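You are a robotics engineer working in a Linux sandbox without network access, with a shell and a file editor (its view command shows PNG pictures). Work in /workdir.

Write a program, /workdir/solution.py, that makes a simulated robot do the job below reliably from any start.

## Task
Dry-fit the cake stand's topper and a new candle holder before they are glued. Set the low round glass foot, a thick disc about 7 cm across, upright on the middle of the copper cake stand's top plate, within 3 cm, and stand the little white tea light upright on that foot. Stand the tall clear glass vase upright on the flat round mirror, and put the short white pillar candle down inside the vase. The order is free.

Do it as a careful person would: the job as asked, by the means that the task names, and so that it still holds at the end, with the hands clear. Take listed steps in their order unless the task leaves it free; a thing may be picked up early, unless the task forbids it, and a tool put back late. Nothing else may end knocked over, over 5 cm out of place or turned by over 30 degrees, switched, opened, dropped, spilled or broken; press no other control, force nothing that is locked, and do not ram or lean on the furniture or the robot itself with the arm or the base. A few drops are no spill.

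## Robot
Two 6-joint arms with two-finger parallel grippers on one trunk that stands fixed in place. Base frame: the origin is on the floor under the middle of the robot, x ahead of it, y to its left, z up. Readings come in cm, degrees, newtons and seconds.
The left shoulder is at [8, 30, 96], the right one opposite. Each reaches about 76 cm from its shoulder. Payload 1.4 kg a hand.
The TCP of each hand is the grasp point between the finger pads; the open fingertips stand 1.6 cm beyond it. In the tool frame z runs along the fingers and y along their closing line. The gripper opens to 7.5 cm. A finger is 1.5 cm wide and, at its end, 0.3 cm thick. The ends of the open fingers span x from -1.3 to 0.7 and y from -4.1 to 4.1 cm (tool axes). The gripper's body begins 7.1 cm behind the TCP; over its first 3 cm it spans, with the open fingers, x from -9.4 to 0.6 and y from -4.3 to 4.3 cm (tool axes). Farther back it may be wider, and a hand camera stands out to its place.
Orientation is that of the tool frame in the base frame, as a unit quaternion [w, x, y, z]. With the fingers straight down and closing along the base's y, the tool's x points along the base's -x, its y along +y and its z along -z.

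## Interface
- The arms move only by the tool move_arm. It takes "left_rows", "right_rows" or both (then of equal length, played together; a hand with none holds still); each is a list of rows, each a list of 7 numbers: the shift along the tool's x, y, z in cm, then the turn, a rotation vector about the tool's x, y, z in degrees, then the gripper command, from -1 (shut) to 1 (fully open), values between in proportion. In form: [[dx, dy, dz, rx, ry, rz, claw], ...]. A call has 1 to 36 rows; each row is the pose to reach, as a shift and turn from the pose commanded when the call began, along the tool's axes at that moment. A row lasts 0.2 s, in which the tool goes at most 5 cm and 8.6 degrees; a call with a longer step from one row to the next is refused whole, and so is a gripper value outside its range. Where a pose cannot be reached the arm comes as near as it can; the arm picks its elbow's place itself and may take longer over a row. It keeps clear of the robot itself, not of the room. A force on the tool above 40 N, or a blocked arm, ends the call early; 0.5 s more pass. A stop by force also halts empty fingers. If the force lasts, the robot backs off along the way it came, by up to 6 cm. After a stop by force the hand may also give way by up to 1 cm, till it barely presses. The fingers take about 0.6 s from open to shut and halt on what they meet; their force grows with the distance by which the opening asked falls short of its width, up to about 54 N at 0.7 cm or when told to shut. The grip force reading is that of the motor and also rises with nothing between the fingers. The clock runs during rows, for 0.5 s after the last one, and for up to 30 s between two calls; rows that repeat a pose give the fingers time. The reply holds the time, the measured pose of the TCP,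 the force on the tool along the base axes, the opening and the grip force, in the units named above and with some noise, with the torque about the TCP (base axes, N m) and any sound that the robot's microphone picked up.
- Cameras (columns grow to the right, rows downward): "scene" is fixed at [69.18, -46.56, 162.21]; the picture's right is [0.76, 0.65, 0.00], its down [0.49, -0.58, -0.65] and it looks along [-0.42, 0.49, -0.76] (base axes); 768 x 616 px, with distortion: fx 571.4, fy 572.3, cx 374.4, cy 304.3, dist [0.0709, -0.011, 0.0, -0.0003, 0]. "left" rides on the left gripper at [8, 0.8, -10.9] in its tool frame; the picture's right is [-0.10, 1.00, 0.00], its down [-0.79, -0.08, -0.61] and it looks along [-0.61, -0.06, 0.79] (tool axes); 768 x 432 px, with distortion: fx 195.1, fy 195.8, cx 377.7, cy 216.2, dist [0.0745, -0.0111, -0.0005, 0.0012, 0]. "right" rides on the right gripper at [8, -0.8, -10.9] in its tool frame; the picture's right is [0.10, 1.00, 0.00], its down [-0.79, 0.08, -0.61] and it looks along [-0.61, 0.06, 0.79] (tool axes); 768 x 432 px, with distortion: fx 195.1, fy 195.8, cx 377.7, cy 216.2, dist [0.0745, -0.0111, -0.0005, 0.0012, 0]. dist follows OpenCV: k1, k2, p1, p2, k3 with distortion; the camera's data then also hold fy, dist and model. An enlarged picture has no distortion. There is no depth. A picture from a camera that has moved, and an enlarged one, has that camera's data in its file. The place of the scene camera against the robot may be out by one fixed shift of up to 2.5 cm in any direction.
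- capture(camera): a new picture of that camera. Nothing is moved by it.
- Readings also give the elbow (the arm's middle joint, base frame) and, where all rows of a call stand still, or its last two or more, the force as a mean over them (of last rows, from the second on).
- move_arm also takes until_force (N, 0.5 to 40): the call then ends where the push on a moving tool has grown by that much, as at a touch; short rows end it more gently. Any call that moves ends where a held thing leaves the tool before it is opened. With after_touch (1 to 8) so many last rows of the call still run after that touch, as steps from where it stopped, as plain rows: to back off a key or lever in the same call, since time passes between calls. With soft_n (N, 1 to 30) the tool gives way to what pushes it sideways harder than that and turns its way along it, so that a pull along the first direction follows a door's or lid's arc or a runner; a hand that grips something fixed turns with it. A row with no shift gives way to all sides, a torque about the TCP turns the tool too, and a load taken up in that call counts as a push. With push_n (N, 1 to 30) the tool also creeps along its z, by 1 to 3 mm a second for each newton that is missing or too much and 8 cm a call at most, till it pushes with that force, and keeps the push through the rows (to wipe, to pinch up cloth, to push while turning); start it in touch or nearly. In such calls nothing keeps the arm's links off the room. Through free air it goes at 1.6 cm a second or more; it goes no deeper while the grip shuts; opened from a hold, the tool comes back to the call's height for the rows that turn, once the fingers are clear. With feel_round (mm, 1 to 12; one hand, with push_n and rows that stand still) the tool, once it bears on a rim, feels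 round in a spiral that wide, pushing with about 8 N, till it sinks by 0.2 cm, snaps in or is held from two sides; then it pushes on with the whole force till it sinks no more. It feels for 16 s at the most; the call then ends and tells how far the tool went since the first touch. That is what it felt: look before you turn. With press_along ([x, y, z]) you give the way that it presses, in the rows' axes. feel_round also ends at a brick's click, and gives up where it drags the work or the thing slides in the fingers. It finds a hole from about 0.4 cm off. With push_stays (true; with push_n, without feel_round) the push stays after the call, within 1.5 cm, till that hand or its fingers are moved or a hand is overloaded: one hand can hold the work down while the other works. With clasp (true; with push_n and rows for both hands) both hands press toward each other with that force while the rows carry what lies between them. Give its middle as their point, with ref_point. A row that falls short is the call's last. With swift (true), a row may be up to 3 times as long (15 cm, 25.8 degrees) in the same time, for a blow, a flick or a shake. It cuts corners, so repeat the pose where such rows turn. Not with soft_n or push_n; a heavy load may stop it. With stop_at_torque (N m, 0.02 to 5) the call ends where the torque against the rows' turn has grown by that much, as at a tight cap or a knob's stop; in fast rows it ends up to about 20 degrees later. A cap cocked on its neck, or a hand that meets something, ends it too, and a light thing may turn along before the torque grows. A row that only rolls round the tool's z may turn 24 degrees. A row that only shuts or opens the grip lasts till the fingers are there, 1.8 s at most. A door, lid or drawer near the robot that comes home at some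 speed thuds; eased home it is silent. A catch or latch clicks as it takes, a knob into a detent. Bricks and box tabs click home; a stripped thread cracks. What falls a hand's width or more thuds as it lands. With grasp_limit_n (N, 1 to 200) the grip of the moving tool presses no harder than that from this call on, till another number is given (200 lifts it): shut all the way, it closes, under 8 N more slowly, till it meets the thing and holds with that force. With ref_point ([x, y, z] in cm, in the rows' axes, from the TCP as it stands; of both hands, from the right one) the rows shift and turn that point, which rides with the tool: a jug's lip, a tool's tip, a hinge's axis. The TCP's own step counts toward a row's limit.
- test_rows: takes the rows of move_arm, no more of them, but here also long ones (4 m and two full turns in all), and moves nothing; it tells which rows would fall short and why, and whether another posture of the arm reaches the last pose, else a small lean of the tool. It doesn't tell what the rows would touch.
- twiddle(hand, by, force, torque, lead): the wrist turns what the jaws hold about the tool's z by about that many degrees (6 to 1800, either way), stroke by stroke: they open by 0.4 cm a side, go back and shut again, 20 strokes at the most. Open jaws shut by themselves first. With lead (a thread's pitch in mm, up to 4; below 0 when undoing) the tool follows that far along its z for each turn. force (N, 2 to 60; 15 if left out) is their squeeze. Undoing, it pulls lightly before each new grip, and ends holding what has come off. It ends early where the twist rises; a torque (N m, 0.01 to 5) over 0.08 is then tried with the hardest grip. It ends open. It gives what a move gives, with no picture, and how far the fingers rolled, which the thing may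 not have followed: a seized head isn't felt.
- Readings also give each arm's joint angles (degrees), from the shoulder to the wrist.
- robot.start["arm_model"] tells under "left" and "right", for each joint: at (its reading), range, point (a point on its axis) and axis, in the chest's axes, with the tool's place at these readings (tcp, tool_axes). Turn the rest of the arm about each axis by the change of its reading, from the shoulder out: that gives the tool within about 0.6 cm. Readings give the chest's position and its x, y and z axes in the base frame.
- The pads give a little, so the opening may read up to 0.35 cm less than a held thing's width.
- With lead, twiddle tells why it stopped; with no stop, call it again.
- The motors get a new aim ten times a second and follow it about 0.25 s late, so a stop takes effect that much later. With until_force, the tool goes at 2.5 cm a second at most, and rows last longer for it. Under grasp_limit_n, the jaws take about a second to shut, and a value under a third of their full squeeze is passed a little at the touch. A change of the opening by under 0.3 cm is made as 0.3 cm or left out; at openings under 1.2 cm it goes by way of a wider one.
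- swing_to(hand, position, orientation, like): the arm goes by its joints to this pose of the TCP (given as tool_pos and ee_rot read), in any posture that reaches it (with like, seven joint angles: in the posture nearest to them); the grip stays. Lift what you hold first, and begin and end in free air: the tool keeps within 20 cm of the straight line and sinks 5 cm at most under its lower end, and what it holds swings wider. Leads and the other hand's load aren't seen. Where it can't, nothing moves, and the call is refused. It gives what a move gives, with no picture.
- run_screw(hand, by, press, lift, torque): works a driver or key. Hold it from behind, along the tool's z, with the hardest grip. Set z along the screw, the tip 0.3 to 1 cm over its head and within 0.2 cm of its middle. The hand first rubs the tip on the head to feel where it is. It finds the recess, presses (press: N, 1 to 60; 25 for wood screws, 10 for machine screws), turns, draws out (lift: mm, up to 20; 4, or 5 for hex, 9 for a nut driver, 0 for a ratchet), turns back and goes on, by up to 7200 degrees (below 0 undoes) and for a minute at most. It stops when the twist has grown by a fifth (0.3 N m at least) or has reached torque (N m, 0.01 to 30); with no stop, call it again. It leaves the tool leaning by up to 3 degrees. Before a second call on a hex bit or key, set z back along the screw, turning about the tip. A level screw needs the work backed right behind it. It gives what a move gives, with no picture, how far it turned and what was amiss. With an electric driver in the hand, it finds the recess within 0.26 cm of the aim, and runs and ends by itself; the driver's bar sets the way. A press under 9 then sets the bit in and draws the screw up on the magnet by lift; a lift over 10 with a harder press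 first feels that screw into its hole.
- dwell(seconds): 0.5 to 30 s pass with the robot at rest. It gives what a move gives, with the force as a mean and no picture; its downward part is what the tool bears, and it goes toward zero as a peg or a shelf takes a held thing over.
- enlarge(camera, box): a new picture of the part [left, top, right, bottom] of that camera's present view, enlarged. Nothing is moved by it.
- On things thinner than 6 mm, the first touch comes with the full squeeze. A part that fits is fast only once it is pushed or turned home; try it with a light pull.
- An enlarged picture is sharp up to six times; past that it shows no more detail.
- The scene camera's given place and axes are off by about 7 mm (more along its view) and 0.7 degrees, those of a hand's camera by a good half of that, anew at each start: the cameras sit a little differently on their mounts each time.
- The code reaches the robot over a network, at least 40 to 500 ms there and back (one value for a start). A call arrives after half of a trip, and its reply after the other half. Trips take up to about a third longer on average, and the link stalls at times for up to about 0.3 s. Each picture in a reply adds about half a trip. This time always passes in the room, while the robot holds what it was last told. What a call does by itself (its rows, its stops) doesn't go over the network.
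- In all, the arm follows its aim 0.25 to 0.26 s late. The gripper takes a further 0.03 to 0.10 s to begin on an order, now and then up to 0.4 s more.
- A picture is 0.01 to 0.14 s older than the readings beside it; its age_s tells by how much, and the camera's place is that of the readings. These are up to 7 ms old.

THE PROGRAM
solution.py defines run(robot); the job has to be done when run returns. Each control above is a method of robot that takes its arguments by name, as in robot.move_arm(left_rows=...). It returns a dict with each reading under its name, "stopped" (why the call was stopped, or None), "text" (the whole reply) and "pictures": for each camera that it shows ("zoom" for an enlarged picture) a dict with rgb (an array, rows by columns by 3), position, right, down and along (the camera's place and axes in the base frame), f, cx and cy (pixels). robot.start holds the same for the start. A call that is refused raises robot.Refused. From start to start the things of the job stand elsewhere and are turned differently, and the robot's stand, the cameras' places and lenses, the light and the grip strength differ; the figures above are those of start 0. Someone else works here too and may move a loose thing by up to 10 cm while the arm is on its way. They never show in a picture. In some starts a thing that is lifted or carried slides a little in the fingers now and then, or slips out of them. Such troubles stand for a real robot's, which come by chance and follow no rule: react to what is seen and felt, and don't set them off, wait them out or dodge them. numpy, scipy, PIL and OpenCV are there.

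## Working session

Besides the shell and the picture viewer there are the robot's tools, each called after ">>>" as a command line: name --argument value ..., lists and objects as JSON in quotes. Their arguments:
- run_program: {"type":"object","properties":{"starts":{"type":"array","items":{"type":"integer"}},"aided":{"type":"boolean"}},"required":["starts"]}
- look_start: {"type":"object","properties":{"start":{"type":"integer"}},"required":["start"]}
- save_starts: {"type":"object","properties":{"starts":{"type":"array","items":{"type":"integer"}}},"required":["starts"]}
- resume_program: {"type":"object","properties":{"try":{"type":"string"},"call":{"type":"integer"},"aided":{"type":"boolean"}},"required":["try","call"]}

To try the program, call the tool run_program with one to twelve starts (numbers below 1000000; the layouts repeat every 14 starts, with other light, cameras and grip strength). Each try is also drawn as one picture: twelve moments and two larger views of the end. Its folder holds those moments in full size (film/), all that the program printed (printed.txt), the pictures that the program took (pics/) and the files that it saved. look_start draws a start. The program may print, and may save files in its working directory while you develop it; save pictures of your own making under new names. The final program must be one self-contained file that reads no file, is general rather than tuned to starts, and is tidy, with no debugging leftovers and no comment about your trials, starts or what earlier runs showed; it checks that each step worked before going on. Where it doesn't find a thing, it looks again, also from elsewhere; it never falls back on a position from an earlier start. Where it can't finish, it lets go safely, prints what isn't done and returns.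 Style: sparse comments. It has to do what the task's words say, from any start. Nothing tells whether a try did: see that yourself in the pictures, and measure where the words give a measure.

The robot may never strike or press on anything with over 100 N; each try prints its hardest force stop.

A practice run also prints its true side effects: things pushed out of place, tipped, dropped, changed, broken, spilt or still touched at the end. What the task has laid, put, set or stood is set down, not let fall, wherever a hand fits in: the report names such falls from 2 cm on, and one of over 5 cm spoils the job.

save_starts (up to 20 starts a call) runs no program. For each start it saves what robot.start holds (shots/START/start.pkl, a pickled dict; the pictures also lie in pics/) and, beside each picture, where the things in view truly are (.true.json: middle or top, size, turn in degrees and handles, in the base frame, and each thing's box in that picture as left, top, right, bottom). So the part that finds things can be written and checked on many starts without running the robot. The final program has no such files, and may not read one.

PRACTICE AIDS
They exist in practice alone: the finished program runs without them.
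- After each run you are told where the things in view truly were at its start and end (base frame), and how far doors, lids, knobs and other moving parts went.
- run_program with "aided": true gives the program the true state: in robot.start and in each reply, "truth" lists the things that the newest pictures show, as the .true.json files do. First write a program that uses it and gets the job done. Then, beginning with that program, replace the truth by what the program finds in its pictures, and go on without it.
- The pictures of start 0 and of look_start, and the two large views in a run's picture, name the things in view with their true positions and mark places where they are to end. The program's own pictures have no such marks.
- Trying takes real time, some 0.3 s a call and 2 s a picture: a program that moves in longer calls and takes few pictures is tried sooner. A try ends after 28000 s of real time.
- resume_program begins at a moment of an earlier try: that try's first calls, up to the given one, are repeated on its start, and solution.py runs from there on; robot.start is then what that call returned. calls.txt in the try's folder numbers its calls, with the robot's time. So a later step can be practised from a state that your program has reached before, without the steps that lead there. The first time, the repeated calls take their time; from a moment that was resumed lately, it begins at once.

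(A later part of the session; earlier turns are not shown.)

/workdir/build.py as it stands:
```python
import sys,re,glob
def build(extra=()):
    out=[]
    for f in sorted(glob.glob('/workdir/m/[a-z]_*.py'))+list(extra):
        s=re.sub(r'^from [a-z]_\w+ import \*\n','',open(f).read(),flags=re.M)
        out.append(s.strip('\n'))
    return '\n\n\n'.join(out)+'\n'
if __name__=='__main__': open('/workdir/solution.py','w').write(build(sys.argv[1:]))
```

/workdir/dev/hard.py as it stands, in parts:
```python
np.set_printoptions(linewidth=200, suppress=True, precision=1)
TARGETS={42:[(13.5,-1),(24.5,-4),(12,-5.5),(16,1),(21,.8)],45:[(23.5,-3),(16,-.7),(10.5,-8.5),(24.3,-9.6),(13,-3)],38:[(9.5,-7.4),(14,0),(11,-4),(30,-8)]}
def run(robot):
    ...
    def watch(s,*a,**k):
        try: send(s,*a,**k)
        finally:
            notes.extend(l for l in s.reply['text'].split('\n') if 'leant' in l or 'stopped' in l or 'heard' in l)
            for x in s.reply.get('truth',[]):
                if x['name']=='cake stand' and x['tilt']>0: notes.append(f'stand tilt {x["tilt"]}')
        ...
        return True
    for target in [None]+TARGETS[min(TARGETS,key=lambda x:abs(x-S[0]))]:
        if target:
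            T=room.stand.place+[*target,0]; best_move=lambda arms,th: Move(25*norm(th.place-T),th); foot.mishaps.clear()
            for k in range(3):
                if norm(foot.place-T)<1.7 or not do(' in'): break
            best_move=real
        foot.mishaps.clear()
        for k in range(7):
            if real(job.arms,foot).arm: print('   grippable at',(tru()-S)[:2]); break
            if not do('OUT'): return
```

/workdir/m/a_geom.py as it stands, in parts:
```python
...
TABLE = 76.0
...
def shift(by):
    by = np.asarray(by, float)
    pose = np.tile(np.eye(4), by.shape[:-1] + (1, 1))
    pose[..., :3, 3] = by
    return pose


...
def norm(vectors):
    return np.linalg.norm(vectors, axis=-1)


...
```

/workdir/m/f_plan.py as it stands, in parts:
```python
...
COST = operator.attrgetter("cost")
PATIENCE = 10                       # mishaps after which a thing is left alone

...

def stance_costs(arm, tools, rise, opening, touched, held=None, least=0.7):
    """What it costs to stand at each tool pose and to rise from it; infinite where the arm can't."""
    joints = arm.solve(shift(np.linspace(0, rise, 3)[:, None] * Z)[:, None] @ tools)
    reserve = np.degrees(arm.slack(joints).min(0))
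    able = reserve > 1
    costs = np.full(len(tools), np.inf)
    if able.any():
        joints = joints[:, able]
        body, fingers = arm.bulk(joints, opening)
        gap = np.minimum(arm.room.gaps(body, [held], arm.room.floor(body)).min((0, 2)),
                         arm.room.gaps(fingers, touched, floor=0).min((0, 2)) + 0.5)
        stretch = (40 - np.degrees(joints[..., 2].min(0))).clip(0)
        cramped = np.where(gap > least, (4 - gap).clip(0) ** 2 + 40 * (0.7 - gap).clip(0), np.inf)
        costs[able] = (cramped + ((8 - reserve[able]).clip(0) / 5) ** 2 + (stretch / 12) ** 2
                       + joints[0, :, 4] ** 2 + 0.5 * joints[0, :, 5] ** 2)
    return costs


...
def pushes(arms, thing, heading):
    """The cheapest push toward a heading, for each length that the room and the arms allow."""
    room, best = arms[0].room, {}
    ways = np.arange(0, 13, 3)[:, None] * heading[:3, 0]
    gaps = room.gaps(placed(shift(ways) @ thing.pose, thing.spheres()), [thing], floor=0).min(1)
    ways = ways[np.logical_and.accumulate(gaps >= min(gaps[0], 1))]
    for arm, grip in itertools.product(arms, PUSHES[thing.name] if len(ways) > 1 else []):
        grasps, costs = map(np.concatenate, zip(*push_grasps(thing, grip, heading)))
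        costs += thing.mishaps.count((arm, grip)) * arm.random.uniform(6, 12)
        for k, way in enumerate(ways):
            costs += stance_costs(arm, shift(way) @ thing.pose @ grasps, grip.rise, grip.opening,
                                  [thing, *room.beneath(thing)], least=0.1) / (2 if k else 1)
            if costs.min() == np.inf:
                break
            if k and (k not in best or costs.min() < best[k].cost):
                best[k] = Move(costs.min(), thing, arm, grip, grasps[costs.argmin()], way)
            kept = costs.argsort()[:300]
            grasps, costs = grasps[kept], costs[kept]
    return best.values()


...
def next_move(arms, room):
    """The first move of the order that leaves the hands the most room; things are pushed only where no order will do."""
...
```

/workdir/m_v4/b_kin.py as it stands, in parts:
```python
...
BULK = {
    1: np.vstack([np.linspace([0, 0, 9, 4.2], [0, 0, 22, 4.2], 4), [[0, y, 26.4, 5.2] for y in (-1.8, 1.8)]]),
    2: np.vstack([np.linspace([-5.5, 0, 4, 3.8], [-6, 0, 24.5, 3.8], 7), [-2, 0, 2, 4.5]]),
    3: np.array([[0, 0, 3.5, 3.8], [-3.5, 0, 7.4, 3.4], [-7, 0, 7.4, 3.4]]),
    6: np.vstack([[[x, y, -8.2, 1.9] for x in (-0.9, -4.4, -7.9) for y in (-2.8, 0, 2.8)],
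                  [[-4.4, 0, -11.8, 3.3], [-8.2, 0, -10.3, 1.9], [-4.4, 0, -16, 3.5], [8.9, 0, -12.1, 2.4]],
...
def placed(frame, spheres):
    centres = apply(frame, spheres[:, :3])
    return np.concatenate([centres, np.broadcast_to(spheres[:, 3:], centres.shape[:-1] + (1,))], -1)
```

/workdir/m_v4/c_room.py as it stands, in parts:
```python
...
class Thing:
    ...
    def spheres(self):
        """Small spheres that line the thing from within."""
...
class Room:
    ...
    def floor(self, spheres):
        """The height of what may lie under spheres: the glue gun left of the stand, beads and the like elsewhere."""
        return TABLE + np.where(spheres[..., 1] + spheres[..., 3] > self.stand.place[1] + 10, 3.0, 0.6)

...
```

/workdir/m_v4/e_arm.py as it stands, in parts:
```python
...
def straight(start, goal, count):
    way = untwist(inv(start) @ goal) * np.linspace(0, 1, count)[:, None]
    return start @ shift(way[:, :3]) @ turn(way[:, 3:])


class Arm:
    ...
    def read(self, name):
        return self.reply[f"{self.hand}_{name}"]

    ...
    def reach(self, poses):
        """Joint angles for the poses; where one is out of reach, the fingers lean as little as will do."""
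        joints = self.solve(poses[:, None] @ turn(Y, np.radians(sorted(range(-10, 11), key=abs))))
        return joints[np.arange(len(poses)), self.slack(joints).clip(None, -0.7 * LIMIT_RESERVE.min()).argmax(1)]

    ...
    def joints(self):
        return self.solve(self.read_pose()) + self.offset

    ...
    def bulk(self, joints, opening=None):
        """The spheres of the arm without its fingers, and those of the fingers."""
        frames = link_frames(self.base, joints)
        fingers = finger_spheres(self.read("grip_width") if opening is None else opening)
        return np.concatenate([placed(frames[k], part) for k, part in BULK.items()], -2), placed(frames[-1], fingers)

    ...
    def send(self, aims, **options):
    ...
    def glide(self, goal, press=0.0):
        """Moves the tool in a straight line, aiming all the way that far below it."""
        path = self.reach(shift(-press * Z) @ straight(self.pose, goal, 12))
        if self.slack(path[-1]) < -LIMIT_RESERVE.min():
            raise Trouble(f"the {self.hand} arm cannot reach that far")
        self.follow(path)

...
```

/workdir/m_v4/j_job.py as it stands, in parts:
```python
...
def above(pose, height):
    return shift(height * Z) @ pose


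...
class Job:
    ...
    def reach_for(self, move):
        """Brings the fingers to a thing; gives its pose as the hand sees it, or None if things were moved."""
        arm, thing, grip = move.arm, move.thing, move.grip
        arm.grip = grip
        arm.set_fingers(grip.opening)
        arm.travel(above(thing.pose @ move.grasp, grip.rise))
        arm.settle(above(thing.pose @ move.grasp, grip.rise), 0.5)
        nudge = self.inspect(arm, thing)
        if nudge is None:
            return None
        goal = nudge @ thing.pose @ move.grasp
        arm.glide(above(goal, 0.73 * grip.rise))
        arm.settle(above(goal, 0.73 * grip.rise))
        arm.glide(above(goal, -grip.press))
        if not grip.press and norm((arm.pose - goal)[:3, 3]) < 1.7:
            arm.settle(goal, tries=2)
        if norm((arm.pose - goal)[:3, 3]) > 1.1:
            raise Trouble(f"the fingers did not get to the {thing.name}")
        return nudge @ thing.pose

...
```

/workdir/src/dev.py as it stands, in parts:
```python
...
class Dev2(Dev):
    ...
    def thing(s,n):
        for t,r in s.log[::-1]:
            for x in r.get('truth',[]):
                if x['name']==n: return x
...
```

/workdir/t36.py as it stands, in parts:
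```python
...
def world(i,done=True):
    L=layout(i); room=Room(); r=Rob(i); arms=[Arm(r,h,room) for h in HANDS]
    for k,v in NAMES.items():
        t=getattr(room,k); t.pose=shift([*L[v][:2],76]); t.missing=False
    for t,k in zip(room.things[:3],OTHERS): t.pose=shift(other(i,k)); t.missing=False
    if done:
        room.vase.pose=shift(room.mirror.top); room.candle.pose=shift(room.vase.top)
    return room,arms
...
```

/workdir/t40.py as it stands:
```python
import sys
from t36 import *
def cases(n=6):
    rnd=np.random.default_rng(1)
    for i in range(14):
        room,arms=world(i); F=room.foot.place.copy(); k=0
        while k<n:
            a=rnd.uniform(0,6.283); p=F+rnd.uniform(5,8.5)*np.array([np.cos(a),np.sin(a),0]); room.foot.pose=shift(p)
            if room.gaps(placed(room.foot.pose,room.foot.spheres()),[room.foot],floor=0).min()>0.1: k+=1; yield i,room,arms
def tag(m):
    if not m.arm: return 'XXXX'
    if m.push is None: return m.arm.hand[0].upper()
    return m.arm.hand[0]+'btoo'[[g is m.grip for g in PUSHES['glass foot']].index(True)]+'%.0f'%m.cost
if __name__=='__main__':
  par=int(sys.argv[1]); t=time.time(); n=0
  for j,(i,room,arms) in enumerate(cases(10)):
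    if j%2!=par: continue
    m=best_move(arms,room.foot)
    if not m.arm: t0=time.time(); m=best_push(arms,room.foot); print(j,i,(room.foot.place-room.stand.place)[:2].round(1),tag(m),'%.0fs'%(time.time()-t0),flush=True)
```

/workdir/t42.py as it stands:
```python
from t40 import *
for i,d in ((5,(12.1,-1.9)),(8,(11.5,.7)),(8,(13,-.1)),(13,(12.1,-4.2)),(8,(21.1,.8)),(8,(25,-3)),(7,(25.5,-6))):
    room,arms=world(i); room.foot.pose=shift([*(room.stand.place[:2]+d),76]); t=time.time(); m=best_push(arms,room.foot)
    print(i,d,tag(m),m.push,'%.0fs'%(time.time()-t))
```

```bash
cd /workdir && cat > t43.py <<'E'
import glob,re
for f in sorted(glob.glob('runs/0[56]*/trace.txt')):
    L=open(f).read().split('\n'); cur=None
    for i,l in enumerate(L):
        if 'MOVE' in l: cur=l
        if cur and 'glass foot' in cur and 'SLIDE' not in cur and 'fingers (0, 200)' in l:
            print(f[5:17],cur.split('MOVE glass foot')[1],'|',re.sub(r' +',' ',L[i-1].split('glide err')[-1].split('F')[0]),'|',re.sub(r' +',' ',l.split('(0, 200)')[1]))
E
python3 t43.py | tail -40; cat t36.py
```

```text
059_start119  left cost 9.5 pitch 35 head 40  |  [0.3 0.05 0.94] z 76.8  |  7.02 56.7 moved [-0.03 0.08 -0.08] 
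059_start120  left cost 5.6 pitch 30 head 20  |  [0.02 0.08 0.83] z 76.8  |  7.05 55.4 moved [ 0.05 0.03 -0.02] 
059_start121  left cost 4.4 pitch 25 head -80  |  [-0.25 -0.03 0.86] z 76.9  |  6.98 58.1 moved [0.21 0.07 0.02] 
059_start122  left cost 10.8 pitch 35 head -40  |  [ 0.27 -0.17 0.86] z 76.8  |  7.01 50.9 moved [ 0.12 -0.04 0.01] 
059_start123  left cost 3.1 pitch 10 head 40  |  [ 0.04 -0.06 0.61] z 76.9  |  7.01 60.3 moved [-0.02 -0.01 -0.01] 
059_start124  left cost 9.6 pitch 15 head 50  |  [ 0.02 -0.11 0.81] z 76.9  |  7.08 58.1 moved [-0.05 0.02 0.01] 
060_start119  left cost 9.8 pitch 35 head 40  |  [0.16 0.07 0.96] z 76.8  |  6.99 56.7 moved [ 0.01 -0.06 -0.02] 
060_start125  left cost 9.2 pitch 25 head 30  |  [ 0.26 -0.05 0.93] z 76.9  |  7.03 50.2 moved [-0.06 -0.07 -0.03] 
060_start126  left cost 2.0 pitch 25 head 30  |  [ 0.09 -0.05 0.8 ] z 76.9  |  7.1 53.7 moved [ 0.08 -0.01 0.03] 
060_start127  left cost 5.8 pitch 15 head -80  |  [ 0.1 -0.1 0.83] z 76.9  |  7.08 56.8 moved [-0.06 -0.07 -0.02] 
060_start128  left cost 1.6 pitch 25 head 20  |  [ 0.04 -0.03 0.86] z 76.9  |  6.99 56.8 moved [-0.02 0.04 -0.02] 
060_start128  left cost 8.2 pitch 15 head 10  |  [ 0.06 -0.14 0.94] z 76.9  |  7.1 56.8 moved [-0.06 0.1 -0.03] 
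from devlib import *
from j_job import *
import time
class Rob:
    def __init__(s,i): s.start=pickle.load(open(f'/workdir/shots/{i}/start.pkl','rb'))
def world(i,done=True):
    L=layout(i); room=Room(); r=Rob(i); arms=[Arm(r,h,room) for h in HANDS]
    for k,v in NAMES.items():
        t=getattr(room,k); t.pose=shift([*L[v][:2],76]); t.missing=False
    for t,k in zip(room.things[:3],OTHERS): t.pose=shift(other(i,k)); t.missing=False
    if done:
        room.vase.pose=shift(room.mirror.top); room.candle.pose=shift(room.vase.top)
    return room,arms
if __name__=='__main__':
    for i in range(14):
        room,arms=world(i,False); S=room.stand.place
        print(i,'stand',S[:2],*[f'{t.name[-6:]} {(t.place-S)[:2]}' for t in (room.foot,room.light,room.candle,room.vase,*room.things[:3])])
    room,arms=world(8); room.foot.pose=shift([63,17.6,76]); t=time.time()
    print(best_move(arms,room.foot).cost,best_push(arms,room.foot).cost,time.time()-t)
```

```bash
cd /workdir && cp -r m m_v5 && cat > t44.py <<'E'
import sys
from t36 import *
import b_kin
def run():
    for i in range(14):
        room,arms=world(i,False); out=[]
        for k in range(4):
            m=next_move(arms,room)
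            if not m or not m.arm: out.append('NONE'); break
            out.append(f'{m.thing.name[-5:]} {m.arm.hand[0]} {m.cost:.1f}'+('' if m.push is None else 'P'))
            if m.push is None: m.thing.pose=shift(room.goals[m.thing].top)
            else: m.thing.pose=shift(m.push)@m.thing.pose
        print(i,' | '.join(out),flush=True)
if sys.argv[1]=='new': BULK[2][:7,3]=np.linspace(3.8,4.3,7)
run()
E
(python3 t44.py old > /tmp/old.txt &  python3 t44.py new > /tmp/new.txt; wait); paste -d'\n' /tmp/old.txt /tmp/new.txt
```

```text
0  foot l 3.2 | light l 0.5 | vase r 0.0 | andle l 1.0
0  foot l 3.3 | light l 0.5 | vase r 0.0 | andle l 1.0
1  foot l 4.9 | light l 2.1 | vase r 0.0 | andle r 1.0
1  foot l 4.9 | light l 2.1 | vase r 0.0 | andle r 1.0
2  foot l 0.7 | light l 0.0 | vase r 0.0 | andle r 1.0
2  foot l 1.1 | light l 0.0 | vase r 0.0 | andle r 1.0
3  foot l 11.3 | light l 0.0 | vase r 0.0 | andle l 0.6
3  foot l 11.3 | light l 0.0 | vase r 0.0 | andle l 0.6
4  foot l 11.1 | light l 0.4 | vase r 0.0 | andle r 0.3
4  foot l 11.1 | light l 0.4 | vase r 0.0 | andle r 0.3
5  foot l 10.8 | light l 0.1 | vase r 0.4 | andle l 2.0
5 vase r 0.4 | andle l 2.0 |  foot r 14.9 | light l 1.6
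6  foot l 10.8 | light l 0.0 | vase r 0.0 | andle l 1.4
6  foot l 10.8 | light l 0.0 | vase r 0.0 | andle l 1.4
7 vase r 0.1 |  foot l 10.0 | light l 0.1 | andle l 5.1
7 vase r 0.1 | andle l 5.1 |  foot l 11.9 | light l 0.1
8  foot l 11.2 | light l 0.1 | vase r 1.4 | andle l 2.1
8 vase r 1.4 | andle l 2.1 |  foot r 20.6P |  foot l 11.9
9  foot l 5.5 | light l 0.0 | vase r 0.0 | andle r 0.2
9  foot l 5.5 | light l 0.0 | vase r 0.0 | andle r 0.2
10  foot l 9.7 | light l 0.0 | vase r 0.0 | andle r 0.8
10  foot l 9.9 | light l 0.0 | vase r 0.0 | andle r 0.8
11  foot l 2.4 | light l 0.0 | vase r 0.0 | andle l 0.7
11  foot l 2.4 | light l 0.0 | vase r 0.0 | andle l 0.7
12  foot l 9.2 | light l 0.5 | vase r 0.0 | andle l 0.6
12  foot l 9.2 | light l 0.5 | vase r 0.0 | andle l 0.6
13  foot l 11.6 | light l 3.3 | vase r 0.0 | andle l 3.9
13  foot r 14.9 | light l 3.3 | vase r 0.0 | andle r 4.1
```

```bash
cd /workdir && python3 - <<'E'
import re
p='m/f_plan.py'; s=open(p).read()
s=s.replace('''        gap = np.minimum(arm.room.gaps(body, [held], arm.room.floor(body)).min((0, 2)),
                         arm.room.gaps(fingers, touched, floor=0).min((0, 2)) + 0.5)
        stretch = (40 - np.degrees(joints[..., 2].min(0))).clip(0)
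        cramped = np.where(gap > least, (4 - gap).clip(0) ** 2 + 40 * (0.7 - gap).clip(0), np.inf)
''','''        gaps = arm.room.gaps(body, [held], arm.room.floor(body)).min(0)
        gap = np.minimum(gaps.min(1), arm.room.gaps(fingers, touched, floor=0).min((0, 2)) + 0.5)
        free = (gap > least) & (gaps[:, :len(BULK[1]) + len(BULK[2])].min(1) > CLOSE)
        stretch = (40 - np.degrees(joints[..., 2].min(0))).clip(0)
        cramped = np.where(free, (4 - gap).clip(0) ** 2 + 40 * (CLOSE - gap).clip(0), np.inf)
''')
s=s.replace('''held=None, least=0.7):
    """What it costs to stand at each tool pose and to rise from it; infinite where the arm can't."""''','''held=None, least=CLOSE):
    """What it costs to stand at each tool pose and to rise from it; infinite where the hand has less than the least room."""''')
s=s.replace('''PATIENCE = 10 ''','''CLOSE = 0.7                         # the least gap that the arm's long links keep
PATIENCE = 10 ''')
s=s.replace('''    gaps = room.gaps(placed(shift(ways) @ thing.pose, thing.spheres()), [thing], floor=0).min(1)
    ways = ways[np.logical_and.accumulate(gaps >= min(gaps[0], 1))]
''','''    spheres = placed(shift(ways) @ thing.pose, thing.spheres())
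    free = (room.floor(spheres).max(1) < TABLE + 1) | (ways[:, 1] <= 0)
    for other in set(room.things) - {thing}:
        gaps = room.gaps(spheres, set(room.things) - {other}, floor=0).min(1)
        free &= gaps >= min(gaps[0], 2 if other.tall and other is not room.stand else 1)
    ways = ways[np.logical_and.accumulate(free)]
''')
open(p,'w').write(s)
p='m/e_arm.py'; s=open(p).read()
s=s.replace('''        """Moves the tool in a straight line, aiming all the way that far below it."""
        path = self.reach(shift(-press * Z) @ straight(self.pose, goal, 12))
''','''        """Moves the tool in a straight line; to press, it aims below that, and inward as the soft arm gives outward."""
        outward = (goal[:3, 3] - self.base) * [1, 1, 0]
        path = self.reach(shift(-press * (Z + 0.6 * outward / norm(outward))) @ straight(self.pose, goal, 12))
''')
open(p,'w').write(s)
p='m/j_job.py'; s=open(p).read()
s=s.replace("arm.glide(above(goal, -grip.press))","arm.glide(above(goal, -min(grip.press, 0.8)))")
open(p,'w').write(s)
E
(python3 t40.py 0 > /tmp/a0.txt & python3 t40.py 1 > /tmp/a1.txt; wait); cat /tmp/a0.txt /tmp/a1.txt | sort -n | column -c 160; python3 t42.py
```

```text
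5 (12.1, -1.9) lo93 [-1.56 -8.86  0.  ] 11s
8 (11.5, 0.7) XXXX None 10s
8 (13, -0.1) lo63 [ 1.56 -8.86  0.  ] 11s
13 (12.1, -4.2) rt49 [ 1.56 -8.86  0.  ] 12s
8 (21.1, 0.8) lt24 [-1.5 -2.6  0. ] 3s
8 (25, -3) lt41 [-4.5  -7.79  0.  ] 1s
7 (25.5, -6) lo34 [-4.5  -7.79  0.  ] 1sbash: column: command not found
```

```bash
cd /workdir && cat /tmp/a0.txt /tmp/a1.txt | sort -n | tr '\n' ';'
```

```text
0 0 [ 9.5 -7.4] rt15 19s;2 0 [15.3 -0.8] lo17 14s;6 0 [14.1  0. ] lo23 14s;7 0 [15.6 -0.6] lo16 14s;11 1 [ 8.4 -6. ] rt16 14s;15 1 [11.4 -7.3] rt12 18s;19 1 [11.8 -5.5] rt18 17s;23 2 [  8.4 -13.9] rt6 22s;30 3 [13.9 -2.3] lo17 14s;33 3 [16.3 -0.2] lt14 13s;44 4 [ 7.4 -7.8] rt10 20s;47 4 [11.2 -5.6] rt11 23s;49 4 [ 6.2 -7. ] rt15 16s;53 5 [11.2 -7.9] rt19 13s;54 5 [22.5 -6.5] lt28 4s;55 5 [16.5 -1.1] lo23 8s;56 5 [16.3  1.3] lo32 7s;58 5 [12.1 -1.9] lo94 11s;60 6 [  5.  -15.4] rt11 21s;62 6 [ 5.8 -9.3] rt16 19s;64 6 [10.5 -5.3] rt19 16s;65 6 [ 9.1 -4.8] rt19 12s;70 7 [23.9 -5.1] lo29 2s;71 7 [19.3 -2.9] lo19 5s;72 7 [10.3 -8.5] lo22 12s;73 7 [15.9 -0.8] lo22 7s;74 7 [12.5 -9.1] lo14 10s;75 7 [24.3 -9.6] lt20 3s;76 7 [15.8 -0.6] lo24 7s;77 7 [23.4 -2.9] lo31 2s;78 7 [20.4 -2.3] lt22 3s;79 7 [18.9 -0.3] lo23 4s;80 8 [11.5  0.7] XXXX 10s;82 8 [12.  -5.5] rt27 12s;83 8 [11.4  0.4] XXXX 10s;86 8 [13.  -0.1] lo61 11s;87 8 [24.7 -4. ] lt40 2s;88 8 [23.9 -5.8] lt34 2s;94 9 [13.1  0.7] lo27 18s;96 9 [13.5 -0.3] lo24 18s;100 10 [ 30.2 -14.8] lt28 3s;105 10 [30.8 -7.8] lt27 2s;108 10 [30.7 -7.4] lt26 2s;116 11 [16.  -1.9] lo11 18s;119 11 [10.6 -3.9] rt16 20s;122 12 [15.  -4.4] lo12 15s;123 12 [ 5.8 -8.8] rt17 17s;124 12 [11.6 -6.1] rt18 17s;129 12 [ 9.4 -3.9] rt23 12s;130 13 [12.1 -4.2] rt50 11s;131 13 [ 23.1 -10. ] lt31 4s;133 13 [11.5 -5.7] rt30 13s;135 13 [24.4 -5.2] lt37 2s;138 13 [19.3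 -2.4] lo22 6s;139 13 [24.4 -3.4] lt39 2s;
```

```bash
cd /workdir && ls runs/063_start134 | head -20; cat runs/063_start134/printed.txt; echo; cat runs/063_start133/printed.txt; head -c 600 runs/063_start134/calls.txt; grep -n -i -E "block|stopp|leant" runs/063_start134/calls.txt | head
```

```text
calls.txt
film
film.png
pics
printed.txt
solution.py
   grippable at [18.  -4.5]
 in lb c82 from [18.  -4.5] by [-2.3  1.9] tip -3.0,0.0 p7 r-20 y.w 0.9 -> along 2.5/3 across -0.4 stand 0.0 
 in rb c34 from [16.3 -2.6] by [-2.3  1.9] tip -3.0,0.0 p-19 r30 y.w 0.6 -> along 2.6/3 across 0.1 stand 0.0 
OUT lo c33 from [14.3 -1. ] by [3. 0.] tip 1.3,0.0 p7 r20 y.w 0.9 -> along 3.0/3 across -0.4 stand 0.1 the left arm was stopped stopped in row 9 (left hand): the arm was blocked; the commanded pose is now the measured one the left upper arm leant on something, up to 48 N
   grippable at [17.3 -1.4]
 in lo c117 from [17.3 -1.4] by [ 4.6 -3.9] tip 0.7,-1.1 p6 r-30 y.w 0.9 -> along 6.7/6 across 0.0 stand 0.1 the left arm was stopped stopped in row 13 (left hand): the arm was blocked (upper arm on something outside); the commanded pose is now the measured one the left upper arm leant on something, up to 34 N the left upper arm leant on something, up to 4 N
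 in lb c34 from [22.5 -5.7] by [1.5 2.6] tip -3.0,0.0 p14 r20 y.w 0.6 -> along 2.4/3 across 0.4 stand 0.1 
OUT lt c30 from [23.4 -3.4] by [-4.6 -3.9] tip 0.6,0.0 p21 r-20 y.w 0.5 -> along 4.4/6 across 1.2 stand 0.1 
OUT lo c18 from [20.8 -7.2] by [-6.9 -5.8] tip 0.6,0.0 p29 r-10 y.w 0.5 -> along 7.2/9 across 1.4 stand 0.1 
   grippable at [ 16.2 -12.9]
 in rb c21 from [ 16.2 -12.9] by [-4.5  7.8] tip -3.0,0.0 p37 r-10 y.w 0.5 -> along 8.4/9 across 0.1 stand 0.1 the right arm was stopped
OUT rt c28 from [11.9 -5.7] by [ 3.  -5.2] tip 0.7,-1.1 p-6 r30 y.w 0.3 -> along 0.0/6 across 0.0 stand 0.1 the glass foot is not where it was
OUT rt c37 from [11.9 -5.7] by [ 1.  -5.9] tip 0.6,-0.0 p-6 r30 y.w 0.6 -> along 0.0/6 across 0.0 stand 0.1 the glass foot is not where it was
OUT lo c39 from [11.9 -5.7] by [-1.6 -8.9] tip 0.7,1.1 p7 r-20 y.w 0.8 -> along 9.6/9 across 0.6 stand 0.1 
   grippable at [ 10.8 -15.3]
 in lo c177 from [ 10.8 -15.3] by [ 2.1 11.8] tip 0.7,-1.1 p7 r-20 y.w 0.8 -> along 12.6/12 across -1.9 stand 0.1 
 in lo c53 from [14.9 -3.2] by [1.  5.9] tip 0.7,-1.1 p0 r20 y.w 0.2 -> along 6.9/6 across -2.1 stand 0.1  heard: thud
 in lo c26 from [18.2  3.2] by [-2.3 -1.9] tip 0.7,1.1 p0 r20 y.w 0.7 -> along 1.2/3 across 0.6 stand 0.1 
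OUT lt c26 from [17.7  2. ] by [ 1.  -5.9] tip 0.7,1.1 p22 r10 y.w 0.2 -> along 6.9/6 across 1.1 stand 0.1 
   grippable at [20.  -4.6]
 in lt c64 from [20.  -4.6] by [-1.   5.9] tip 0.6,-0.0 p22 r10 y.w 0.2 -> along 5.9/6 across -1.9 stand 0.1 
OUT lt c24 from [20.9  1.5] by [-1.5 -2.6] tip 0.6,-0.0 p7 r20 y.w 0.7 -> along 2.4/3 across 1.0 stand 0.1 
OUT lt c19 from [20.6 -1.1] by [-2.3 -1.9] tip 0.6,0.0 p22 r10 y.w 0.9 -> along 2.1/3 across 0.8 stand 0.1 
   grippable at [19.5 -3.1]

   grippable at [17.9 -8. ]
 in lb c56 from [17.9 -8. ] by [4.6 3.9] tip -3.0,0.0 p37 r10 y.w 0.3 -> along 6.0/6 across -0.3 stand 0.0 
 in lb c47 from [22.7 -4.4] by [0.5 3. ] tip -3.0,0.0 p28 r-20 y.w 0.2 -> along 2.0/3 across 0.3 stand 0.0  the left forearm leant on something, up to 11 N
OUT lt c24 from [22.7 -2.4] by [ -6.  -10.4] tip 0.7,-1.1 p-7 r20 y.w 0.3 -> along -0.6/12 across 0.8 stand 0.0 the left arm was stopped stopped in row 5 (left hand): the arm was blocked (forearm on something outside); the commanded pose is now the measured one the left forearm leant on something, up to 16 N
OUT lo c35 from [23.7 -2.3] by [ -6.  -10.4] tip 1.3,0.0 p-13 r30 y.w 0.2 -> along -0.2/12 across 0.1 stand 0.0 the fingers did not get to the glass foot the left forearm leant on something, up to 13 N the left forearm leant on something, up to 9 N
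OUT lt c42 from [23.9 -2.2] by [ -2.1 -11.8] tip 0.7,-1.1 p21 r20 y.w 0.3 -> along 0.6/12 across 1.3 stand 0.1 the left arm was stopped stopped in row 8 (left hand): the arm was blocked (forearm on something outside); the commanded pose is now the measured one the left forearm leant on something, up to 21 N
OUT lt c72 from [25.1 -3. ] by [ -6.  -10.4] tip 1.3,-0.0 p0 r30 y.w 0.4 -> along 0.0/12 across 0.0 stand 0.1 the fingers did not get to the glass foot the left forearm leant on something, up to 13 N the left forearm leant on something, up to 17 N
OUT lt c87 from [25.1 -3. ] by [ -6.  -10.4] tip 1.3,-0.0 p0 r30 y.w 0.4 -> along 0.0/12 across 0.0 stand 0.1 the fingers did not get to the glass foot the left forearm leant on something, up to 14 N the left forearm leant on something, up to 15 N the left forearm leant on something, up to 4 N
OUT lt c99 from [25.1 -3. ] by [-6.9 -5.8] tip 1.3,0.0 p0 r30 y.w 0.7 -> along 0.0/9 across 0.0 stand 0.1 the fingers did not get to the glass foot the left forearm leant on something, up to 11 N the left forearm leant on something, up to 14 N
OUT lt c103 from [25.1 -3. ] by [ -6.  -10.4] tip 1.3,-0.0 p0 r30 y.w 0.4 -> along 0.0/12 across 0.0 stand 0.2 the fingers did not get to the glass foot the left forearm leant on something, up to 11 N the left forearm leant on something, up to 13 N
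 in lt c199 from [25.1 -3. ] by [-5.6 -2.1] tip 1.3,0.0 p-6 r30 y.w 0.8 -> along 0.0/6 across 0.0 stand 0.2 the glass foot is not where it was
 in lt c207 from [25.1 -3. ] by [-5.6 -2.1] tip 1.3,0.0 p-6 r30 y.w 0.8 -> along 0.0/6 across 0.0 stand 0.2 the glass foot is not where it was
 in lt c224 from [25.1 -3. ] by [-3.  0.] tip 0.7,1.1 p6 r30 y.w 0.9 -> along 0.0/3 across -0.0 stand 0.2 the fingers did not get to the glass foot the left forearm leant on something, up to 12 N the left forearm leant on something, up to 15 N
OUT lt c50 from [25.1 -3. ] by [ -6.  -10.4] tip 1.3,-0.0 p0 r30 y.w 0.4 -> along 0.0/12 across 0.0 stand 0.2 the fingers did not get to the glass foot the left forearm leant on something, up to 12 N the left forearm leant on something, up to 14 N
OUT lt c62 from [25.1 -3. ] by [ -6.  -10.4] tip 1.3,-0.0 p0 r30 y.w 0.4 -> along 0.0/12 across 0.0 stand 0.3 the fingers did not get to the glass foot the left forearm leant on something, up to 13 N the left forearm leant on something, up to 14 N
OUT lt c72 from [25.1 -3. ] by [ -6.  -10.4] tip 1.3,-0.0 p0 r30 y.w 0.4 -> along 0.0/12 across 0.0 stand 0.3 the fingers did not get to the glass foot the left forearm leant on something, up to 13 N the left forearm leant on something, up to 15 N the left forearm leant on something, up to 6 N
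OUT lt c85 from [25.1 -3. ] by [ -6.  -10.4] tip 1.3,-0.0 p0 r30 y.w 0.4 -> along 0.0/12 across 0.0 stand 0.3 the fingers did not get to the glass foot the left forearm leant on something, up to 13 N the left forearm leant on something, up to 16 N
OUT lt c96 from [25.1 -3. ] by [-6.9 -5.8] tip 1.3,0.0 p0 r30 y.w 0.7 -> along 0.0/9 across 0.0 stand 0.4 the fingers did not get to the glass foot the left forearm leant on something, up to 12 N the left forearm leant on something, up to 16 N
OUT lt c108 from [25.1 -3. ] by [-1.6 -8.9] tip 0.7,-1.1 p6 r30 y.w 0.3 -> along 0.0/9 across 0.0 stand 0.4 the fingers did not get to the glass foot the left forearm leant on something, up to 13 N the left forearm leant on something, up to 15 N
OUT lt c103 from [25.1 -3. ] by [-6.9 -5.8] tip 1.3,0.0 p0 r30 y.w 0.7 -> along 0.0/9 across 0.0 stand 0.4 the fingers did not get to the glass foot the left forearm leant on something, up to 10 N
 in lt c209 from [25.1 -3. ] by [-9.2 -7.7] tip 1.3,0.0 p0 r30 y.w 0.7 -> along 0.0/12 across 0.0 stand 0.4 the fingers did not get to the glass foot the left forearm leant on something, up to 12 N the left forearm leant on something, up to 14 N
 in lt c223 from [25.1 -3. ] by [-9.2 -7.7] tip 1.3,0.0 p0 r30 y.w 0.7 -> along 0.0/12 across 0.0 stand 0.4 the fingers did not get to the glass foot the left forearm leant on something, up to 11 N the left forearm leant on something, up to 16 N
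 in lt c224 from [25.1 -3. ] by [-9.2 -7.7] tip 1.3,0.0 p0 r30 y.w 0.7 -> along 0.0/12 across 0.0 stand 0.4 the fingers did not get to the glass foot the left forearm leant on something, up to 12 N the left forearm leant on something, up to 16 N
OUT lt c50 from [25.1 -3. ] by [ -6.  -10.4] tip 1.3,-0.0 p0 r30 y.w 0.4 -> along 0.0/12 across 0.0 stand 0.6 the fingers did not get to the glass foot the left forearm leant on something, up to 13 N the left forearm leant on something, up to 14 N
OUT lt c58 from [25.1 -3. ] by [ -6.  -10.4] tip 1.3,-0.0 p0 r30 y.w 0.4 -> along 0.0/12 across 0.0 stand 0.6 the fingers did not get to the glass foot the left forearm leant on something, up to 10 N the left forearm leant on something, up to 12 N
OUT lt c67 from [25.1 -3. ] by [ -6.  -10.4] tip 1.3,-0.0 p0 r30 y.w 0.4 -> along 0.0/12 across 0.0 stand 0.6 the left arm was stopped stopped in row 5 (left hand): the arm was blocked; the commanded pose is now the measured one the left forearm leant on something, up to 17 N the left forearm leant on something, up to 7 N
OUT lt c82 from [25.1 -3. ] by [ -6.  -10.4] tip 1.3,-0.0 p0 r30 y.w 0.4 -> along 0.0/12 across 0.0 stand 0.6 the fingers did not get to the glass foot the left forearm leant on something, up to 12 N the left forearm leant on something, up to 14 N
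OUT lt c101 from [25.1 -3. ] by [ -6.  -10.4] tip 1.3,-0.0 p0 r30 y.w 0.4 -> along 0.0/12 across 0.0 stand 0.6 the fingers did not get to the glass foot the left forearm leant on something, up to 12 N the left forearm leant on something, up to 15 N the left forearm leant on something, up to 5 N
OUT lt c104 from [25.1 -3. ] by [ -6.  -10.4] tip 1.3,-0.0 p0 r30 y.w 0.4 -> along 0.0/12 across 0.0 stand 0.7 the fingers did not get to the glass foot the left forearm leant on something, up to 10 N the left forearm leant on something, up to 13 N
OUT lt c117 from [25.1 -3. ] by [ -6.  -10.4] tip 1.3,-0.0 p0 r30 y.w 0.4 -> along 0.0/12 across 0.0 stand 0.7 the fingers did not get to the glass foot the left forearm leant on something, up to 13 N the left forearm leant on something, up to 16 N
 in lt c63 from [25.1 -3. ] by [-1.  -5.9] tip 1.3,0.0 p13 r30 y.w 0.4 -> along 0.0/6 across 0.0 stand 0.7 the fingers did not get to the glass foot the left forearm leant on something, up to 12 N the left forearm leant on something, up to 13 N
 in lt c70 from [25.1 -3. ] by [-1.  -5.9] tip 1.3,0.0 p13 r30 y.w 0.4 -> along 0.0/6 across 0.0 stand 0.7 the fingers did not get to the glass foot the left forearm leant on something, up to 11 N the left forearm leant on something, up to 13 N
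 in lt c80 from [25.1 -3. ] by [-1.  -5.9] tip 1.3,0.0 p13 r30 y.w 0.4 -> along 0.0/6 across 0.0 stand 0.7 the fingers did not get to the glass foot the left forearm leant on something, up to 11 N the left forearm leant on something, up to 12 N
OUT lt c51 from [25.1 -3. ] by [ -6.  -10.4] tip 1.3,-0.0 p0 r30 y.w 0.4 -> along 0.0/12 across 0.0 stand 0.7 the left arm was stopped stopped in row 4 (left hand): the arm was blocked; the commanded pose is now the measured one the left forearm leant on something, up to 49 N
OUT lt c60 from [25.1 -3. ] by [ -6.  -10.4] tip 1.3,-0.0 p0 r30 y.w 0.4 -> along 0.0/12 across 0.0 stand 0.7 the fingers did not get to the glass foot the left forearm leant on something, up to 12 N the left forearm leant on something, up to 13 N
OUT lt c68 from [25.1 -3. ] by [ -6.  -10.4] tip 1.3,-0.0 p0 r30 y.w 0.4 -> along 0.0/12 across 0.0 stand 0.8 the fingers did not get to the glass foot stopped in row 6 (left hand): the arm was blocked; the commanded pose is now the measured one the left forearm leant on something, up to 16 N the left forearm leant on something, up to 18 N
OUT lt c81 from [25.1 -3. ] by [-4.5 -7.8] tip 1.3,-0.0 p6 r30 y.w 0.6 -> along 0.0/9 across 0.0 stand 0.9 the fingers did not get to the glass foot the left forearm leant on something, up to 12 N the left forearm leant on something, up to 16 N
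OUT lt c94 from [25.1 -3. ] by [ -6.  -10.4] tip 1.3,-0.0 p0 r30 y.w 0.4 -> along 0.0/12 across 0.0 stand 0.9 the fingers did not get to the glass foot the left forearm leant on something, up to 12 N the left forearm leant on something, up to 15 N
OUT lt c104 from [25.1 -3. ] by [-4.5 -7.8] tip 1.3,-0.0 p6 r30 y.w 0.6 -> along 0.0/9 across 0.0 stand 0.9 the fingers did not get to the glass foot the left forearm leant on something, up to 11 N the left forearm leant on something, up to 13 N
OUT lt c103 from [25.1 -3. ] by [-4.5 -7.8] tip 1.3,-0.0 p6 r30 y.w 0.6 -> along 0.0/9 across 0.0 stand 0.9 the fingers did not get to the glass foot the left forearm leant on something, up to 12 N the left forearm leant on something, up to 13 N
 in lt c208 from [25.1 -3. ] by [-8.5 -3.1] tip 0.7,1.1 p0 r30 y.w 0.8 -> along 0.0/9 across 0.0 stand 0.9 the fingers did not get to the glass foot the left forearm leant on something, up to 13 N the left forearm leant on something, up to 15 N
 in lt c254 from [25.1 -3. ] by [-5.6 -2.1] tip 0.7,1.1 p0 r30 y.w 0.8 -> along 0.0/6 across 0.0 stand 1.1 the fingers did not get to the glass foot the left forearm leant on something, up to 16 N the left forearm leant on something, up to 17 N the left forearm leant on something, up to 4 N the left forearm leant on something, up to 5 N
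 in lt c216 from [25.1 -3. ] by [-8.5 -3.1] tip 1.3,0.0 p-6 r30 y.w 0.8 -> along 0.0/9 across 0.0 stand 1.1 the glass foot is not where it was
OUT lt c46 from [25.1 -3. ] by [-4.5 -7.8] tip 1.3,-0.0 p6 r30 y.w 0.6 -> along 0.0/9 across 0.0 stand 1.1 the fingers did not get to the glass foot the left forearm leant on something, up to 12 N the left forearm leant on something, up to 16 N
OUT lt c54 from [25.1 -3. ] by [-4.5 -7.8] tip 1.3,-0.0 p6 r30 y.w 0.6 -> along 0.0/9 across 0.0 stand 1.1 the fingers did not get to the glass foot the left forearm leant on something, up to 11 N the left forearm leant on something, up to 14 N
OUT lt c70 from [25.1 -3. ] by [-4.5 -7.8] tip 1.3,-0.0 p6 r30 y.w 0.6 -> along 0.0/9 across 0.0 stand 1.1 the fingers did not get to the glass foot the left forearm leant on something, up to 11 N the left forearm leant on something, up to 15 N
OUT lt c79 from [25.1 -3. ] by [-6.9 -5.8] tip 1.3,0.0 p0 r30 y.w 0.7 -> along 0.0/9 across 0.0 stand 1.1 the fingers did not get to the glass foot the left forearm leant on something, up to 11 N
OUT lt c86 from [25.1 -3. ] by [-4.5 -7.8] tip 1.3,-0.0 p6 r30 y.w 0.6 -> along 0.0/9 across 0.0 stand 1.1 the fingers did not get to the glass foot the left forearm leant on something, up to 12 N the left forearm leant on something, up to 16 N
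OUT lt c81 from [25.1 -3. ] by [-4.5 -7.8] tip 1.3,-0.0 p6 r30 y.w 0.6 -> along 0.0/9 across 0.0 stand 1.1 the fingers did not get to the glass foot stopped in row 4 (left hand): the arm was blocked (forearm on something outside); the commanded pose is now the measured one the left forearm leant on something, up to 11 N the left forearm leant on something, up to 14 N
OUT lt c87 from [25.1 -3. ] by [-4.5 -7.8] tip 1.3,-0.0 p6 r30 y.w 0.6 -> along 0.0/9 across 0.0 stand 1.1 the fingers did not get to the glass foot the left forearm leant on something, up to 11 N the left forearm leant on something, up to 14 N
1 1.5 s move_arm
2 2.6 s move_arm
3 5.5 s move_arm
4 7.2 s move_arm
5 10.3 s move_arm
6 10.7 s capture
7 11.2 s enlarge
8 11.7 s enlarge
9 12.3 s enlarge
10 12.9 s enlarge
11 13.6 s enlarge
12 16.6 s move_arm
13 16.9 s capture
14 17.5 s enlarge
15 18.0 s enlarge
16 18.5 s enlarge
17 19.0 s enlarge
18 19.7 s enlarge
19 23.8 s move_arm
20 24.1 s capture
21 24.6 s enlarge
22 25.1 s enlarge
23 25.7 s enlarge
24 26.2 s enlarge
25 26.8 s enlarge
26 29.9 s move_arm
27 30.3 s capture
28 30.8 s enlarge
29 31.3 s enlarge
30 31.8 s enlarge
31 32.5 s enlarge
32 33.1 s enlarge
33 38.7 s move_arm
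34 39.5 s 
```

```bash
cd /workdir && python3 - <<'E'
s=open('dev/hard.py').read()
s=s.replace("TARGETS={42:[(13.5,-1),(24.5,-4),(12,-5.5),(16,1),(21,.8)],45:[(23.5,-3),(16,-.7),(10.5,-8.5),(24.3,-9.6),(13,-3)]","TARGETS={42:[(13.5,-1),(24.5,-4),(21,.8)],45:[(16,-.7),(23.5,-3)]")
s=s.replace("""        try: send(s,*a,**k)
        finally:
""","""        j0=s.joints
        try: send(s,*a,**k)
        finally:
            if 'leant' in s.reply['text']:
                import traceback
                g=s.gaps(np.linspace(j0,s.joints,8)); k=g.min(0).argmin(); sp=np.vstack(s.bulk(s.joints))
                notes.append(f"<{'/'.join(f.name for f in traceback.extract_stack()[-5:-1])} from {np.degrees(j0)} to {np.degrees(s.joints)} gap {g[:,k].min():.1f} sphere {k} upper {g[:,:6].min():.1f} elbow {sp[4,:3]/2+sp[5,:3]/2} read {s.read('elbow')}>")
""")
s=s.replace("for k in range(7):","for k in range(4):")
open('dev/hard.py','w').write(s)
E
python3 build.py dev/hard.py
```

```text
(no output)
```

>>> run_program --starts '[133,134]' --aided true

```text
start 133: the program ran to its end; ended at 474 s after 292 calls; force stops 0; side effects: none; picture: runs/065_start133/film.png
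truly, at the start (base frame, cm): glass foot middle [63.4, 19.2, 77.2], turned 71.0 degrees; cake stand's top plate top [45.4, 27.4, 97.6], turned -45.0 degrees; tea light middle [32.7, -1.6, 77.8], turned 7.0 degrees; glass foot's top top [63.4, 19.2, 78.5], turned 71.0 degrees; glass vase middle [52.9, -18.8, 85.0], turned 28.0 degrees; round mirror top [49.5, 0.0, 76.3], turned -45.0 degrees; short pillar candle middle [69.9, 0.4, 80.7], turned -138.0 degrees; cake stand middle [45.5, 27.2, 87.5], turned -45.0 degrees; loaded glue stick middle [53.8, 42.8, 77.6], slid to 0.0 (shut 0.0, open 9.6); glue gun middle [62.3, 46.3, 77.3], turned -9.0 degrees; glue gun trigger middle [60.3, 45.8, 77.3], turned to -0.0 degrees (shut 0.0, open 17.0); wire stand middle [66.4, 42.8, 77.4], turned to -0.0 degrees (shut 0.0, open 75.0); bead trim middle [48.9, 14.1, 77.2]; round mirror middle [49.5, 0.0, 76.1], turned -45.0 degrees; short candle holder middle [71.5, 35.0, 85.8], turned -25.0 degrees; tall candle holder middle [72.1, 44.0, 87.8], turned -5.0 degrees
truly, at the end (base frame, cm): glass foot middle [62.4, 13.7, 77.2], turned 72.0 degrees; cake stand's top plate top [45.4, 27.4, 97.6], turned -45.0 degrees; tea light middle [32.7, -1.6, 77.8], turned 7.0 degrees; glass foot's top top [62.4, 13.7, 78.5], turned 72.0 degrees; glass vase middle [49.5, 0.2, 85.3], turned 56.0 degrees; round mirror top [49.5, 0.0, 76.3], turned -45.0 degrees; short pillar candle middle [49.2, 0.0, 81.9], turned -138.0 degrees; cake stand middle [45.5, 27.2, 87.5], turned -45.0 degrees
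truly, parts that move: loaded glue stick slides from 0 (shut) to 96 (open) mm: 0 at the start, 0 to 0 on the way, 0 at the end; glue gun trigger turns from 0 (shut) to 17 (open) degrees: -0 at the start, -0 to -0 on the way, -0 at the end; wire stand turns from 0 (shut) to 75 (open) degrees: -0 at the start, -0 to -0 on the way, -0 at the end; glue gun switch slides from 0 (shut) to 6 (open) mm: 6 at the start, 6 to 6 on the way, 6 at the end
   grippable at [17.9 -8. ]
 in lb c60 from [17.9 -8. ] by [-1.   5.9] tip -3.0,0.0 p-7 r20 y.w 0.3 -> along 5.5/6 across 0.0 stand 0.0 
 in lb c25 from [16.9 -2.6] by [-0.5  3. ] tip -3.0,0.0 p-28 r20 y.w 0.3 -> along 2.8/3 across 0.2 stand 0.0 
OUT lo c22 from [16.2  0.1] by [ -2.1 -11.8] tip 0.7,1.1 p7 r20 y.w 0.2 -> along 11.5/12 across 0.3 stand 0.0 
   grippable at [ 14.5 -11.3]
 in lb c103 from [ 14.5 -11.3] by [6.9 5.8] tip -3.0,0.0 p30 r0 y.w 0.3 -> along 8.8/9 across 0.1 stand 0.0 
 in lb c36 from [21.2 -5.6] by [1.5 2.6] tip -3.0,0.0 p-21 r20 y.w 0.2 -> along 2.5/3 across 0.1 stand 0.0 
OUT lo c21 from [22.4 -3.4] by [ -6.  -10.4] tip 0.7,-1.1 p0 r30 y.w 0.4 -> along 11.5/12 across 0.3 stand 0.0 
   grippable at [ 16.9 -13.5]

start 134: the program ran to its end; ended at 701 s after 363 calls; force stops 0; side effects: none; picture: runs/065_start134/film.png
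truly, at the start (base frame, cm): glass foot middle [59.9, 12.1, 77.2], turned 42.0 degrees; cake stand's top plate top [41.9, 16.8, 97.6], turned -45.0 degrees; tea light middle [32.4, -6.6, 77.8], turned 97.0 degrees; glass foot's top top [59.9, 12.1, 78.5], turned 42.0 degrees; glass vase middle [62.6, -26.2, 85.0], turned -97.0 degrees; round mirror top [46.0, -10.6, 76.3], turned -45.0 degrees; short pillar candle middle [62.2, -1.4, 80.7], turned -45.0 degrees; cake stand middle [41.9, 16.6, 87.5], turned -45.0 degrees; loaded glue stick middle [50.2, 32.2, 77.6], slid to 0.0 (shut 0.0, open 9.6); round mirror middle [46.0, -10.6, 76.1], turned -45.0 degrees; glue gun middle [58.7, 35.7, 77.3], turned -9.0 degrees; glue gun trigger middle [56.8, 35.2, 77.3], turned to -0.0 degrees (shut 0.0, open 17.0); bead trim middle [45.4, 3.5, 77.2]; wire stand middle [62.9, 32.2, 77.4], turned to -0.0 degrees (shut 0.0, open 75.0); short candle holder middle [68.0, 24.4, 85.8], turned -25.0 degrees; tall candle holder middle [68.6, 33.4, 87.8], turned -5.0 degrees
truly, at the end (base frame, cm): glass foot middle [61.5, 14.9, 77.2], turned 50.0 degrees; cake stand's top plate top [41.9, 16.8, 97.6], turned -45.0 degrees; tea light middle [32.4, -6.6, 77.8], turned 97.0 degrees; glass foot's top top [61.5, 14.9, 78.5], turned 50.0 degrees; glass vase middle [46.2, -11.0, 85.3], turned -69.0 degrees; round mirror top [46.0, -10.6, 76.3], turned -45.0 degrees; short pillar candle middle [46.1, -10.9, 81.9], turned -68.0 degrees; cake stand middle [41.9, 16.6, 87.5], turned -45.0 degrees; loaded glue stick middle [50.2, 32.2, 77.6], slid to 0.0 (shut 0.0, open 9.6)
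truly, parts that move: loaded glue stick slides from 0 (shut) to 96 (open) mm: 0 at the start, 0 to 0 on the way, 0 at the end; glue gun trigger turns from 0 (shut) to 17 (open) degrees: -0 at the start, -0 to -0 on the way, -0 at the end; wire stand turns from 0 (shut) to 75 (open) degrees: -0 at the start, -0 to -0 on the way, -0 at the end; glue gun switch slides from 0 (shut) to 6 (open) mm: 6 at the start, 6 to 6 on the way, 6 at the end
   grippable at [18.  -4.5]
 in lb c82 from [18.  -4.5] by [-2.3  1.9] tip -3.0,0.0 p7 r-20 y.w 0.9 -> along 2.0/3 across -0.3 stand 0.0 
 in lb c43 from [16.7 -3. ] by [-2.3  1.9] tip -3.0,0.0 p30 r0 y.w 0.5 -> along 2.2/3 across 0.2 stand 0.0 
OUT lo c29 from [14.9 -1.7] by [2.8 1. ] tip 0.7,-1.1 p0 r30 y.w 0.9 -> along 3.1/3 across 0.0 stand 0.0 
   grippable at [17.8 -0.6]
 in lt c124 from [17.8 -0.6] by [ 3.  -5.2] tip 0.6,0.0 p29 r10 y.w 0.3 -> along 6.4/6 across 0.3 stand 0.0 
 in lb c55 from [21.3 -6. ] by [1.5 2.6] tip -3.0,0.0 p7 r20 y.w 0.5 -> along 2.7/3 across -0.1 stand 0.0 
 in lb c77 from [22.7 -3.7] by [ 1.5 -2.6] tip -3.0,0.0 p29 r10 y.w 0.0 -> along 2.5/3 across -0.1 stand 0.0 
OUT lt c28 from [23.8 -5.9] by [-9.2 -7.7] tip 0.7,-1.1 p29 r-10 y.w 0.2 -> along 11.0/12 across 0.3 stand 0.0 
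   grippable at [ 15.6 -13.2]
 in lo c116 from [ 15.6 -13.2] by [ 6.  10.4] tip 0.6,-0.0 p0 r30 y.w 0.4 -> along 12.7/12 across -0.5 stand 0.0 
 in lt c62 from [22.4 -2.5] by [-2.3  1.9] tip 1.3,0.0 p22 r10 y.w 0.3 -> along 2.7/3 across -0.7 stand 0.0 
OUT lt c21 from [20.8 -0.2] by [-2.3 -1.9] tip 0.7,1.1 p22 r10 y.w 0.9 -> along 1.9/3 across 0.4 stand 0.0 
   grippable at [19.6 -1.7]
```

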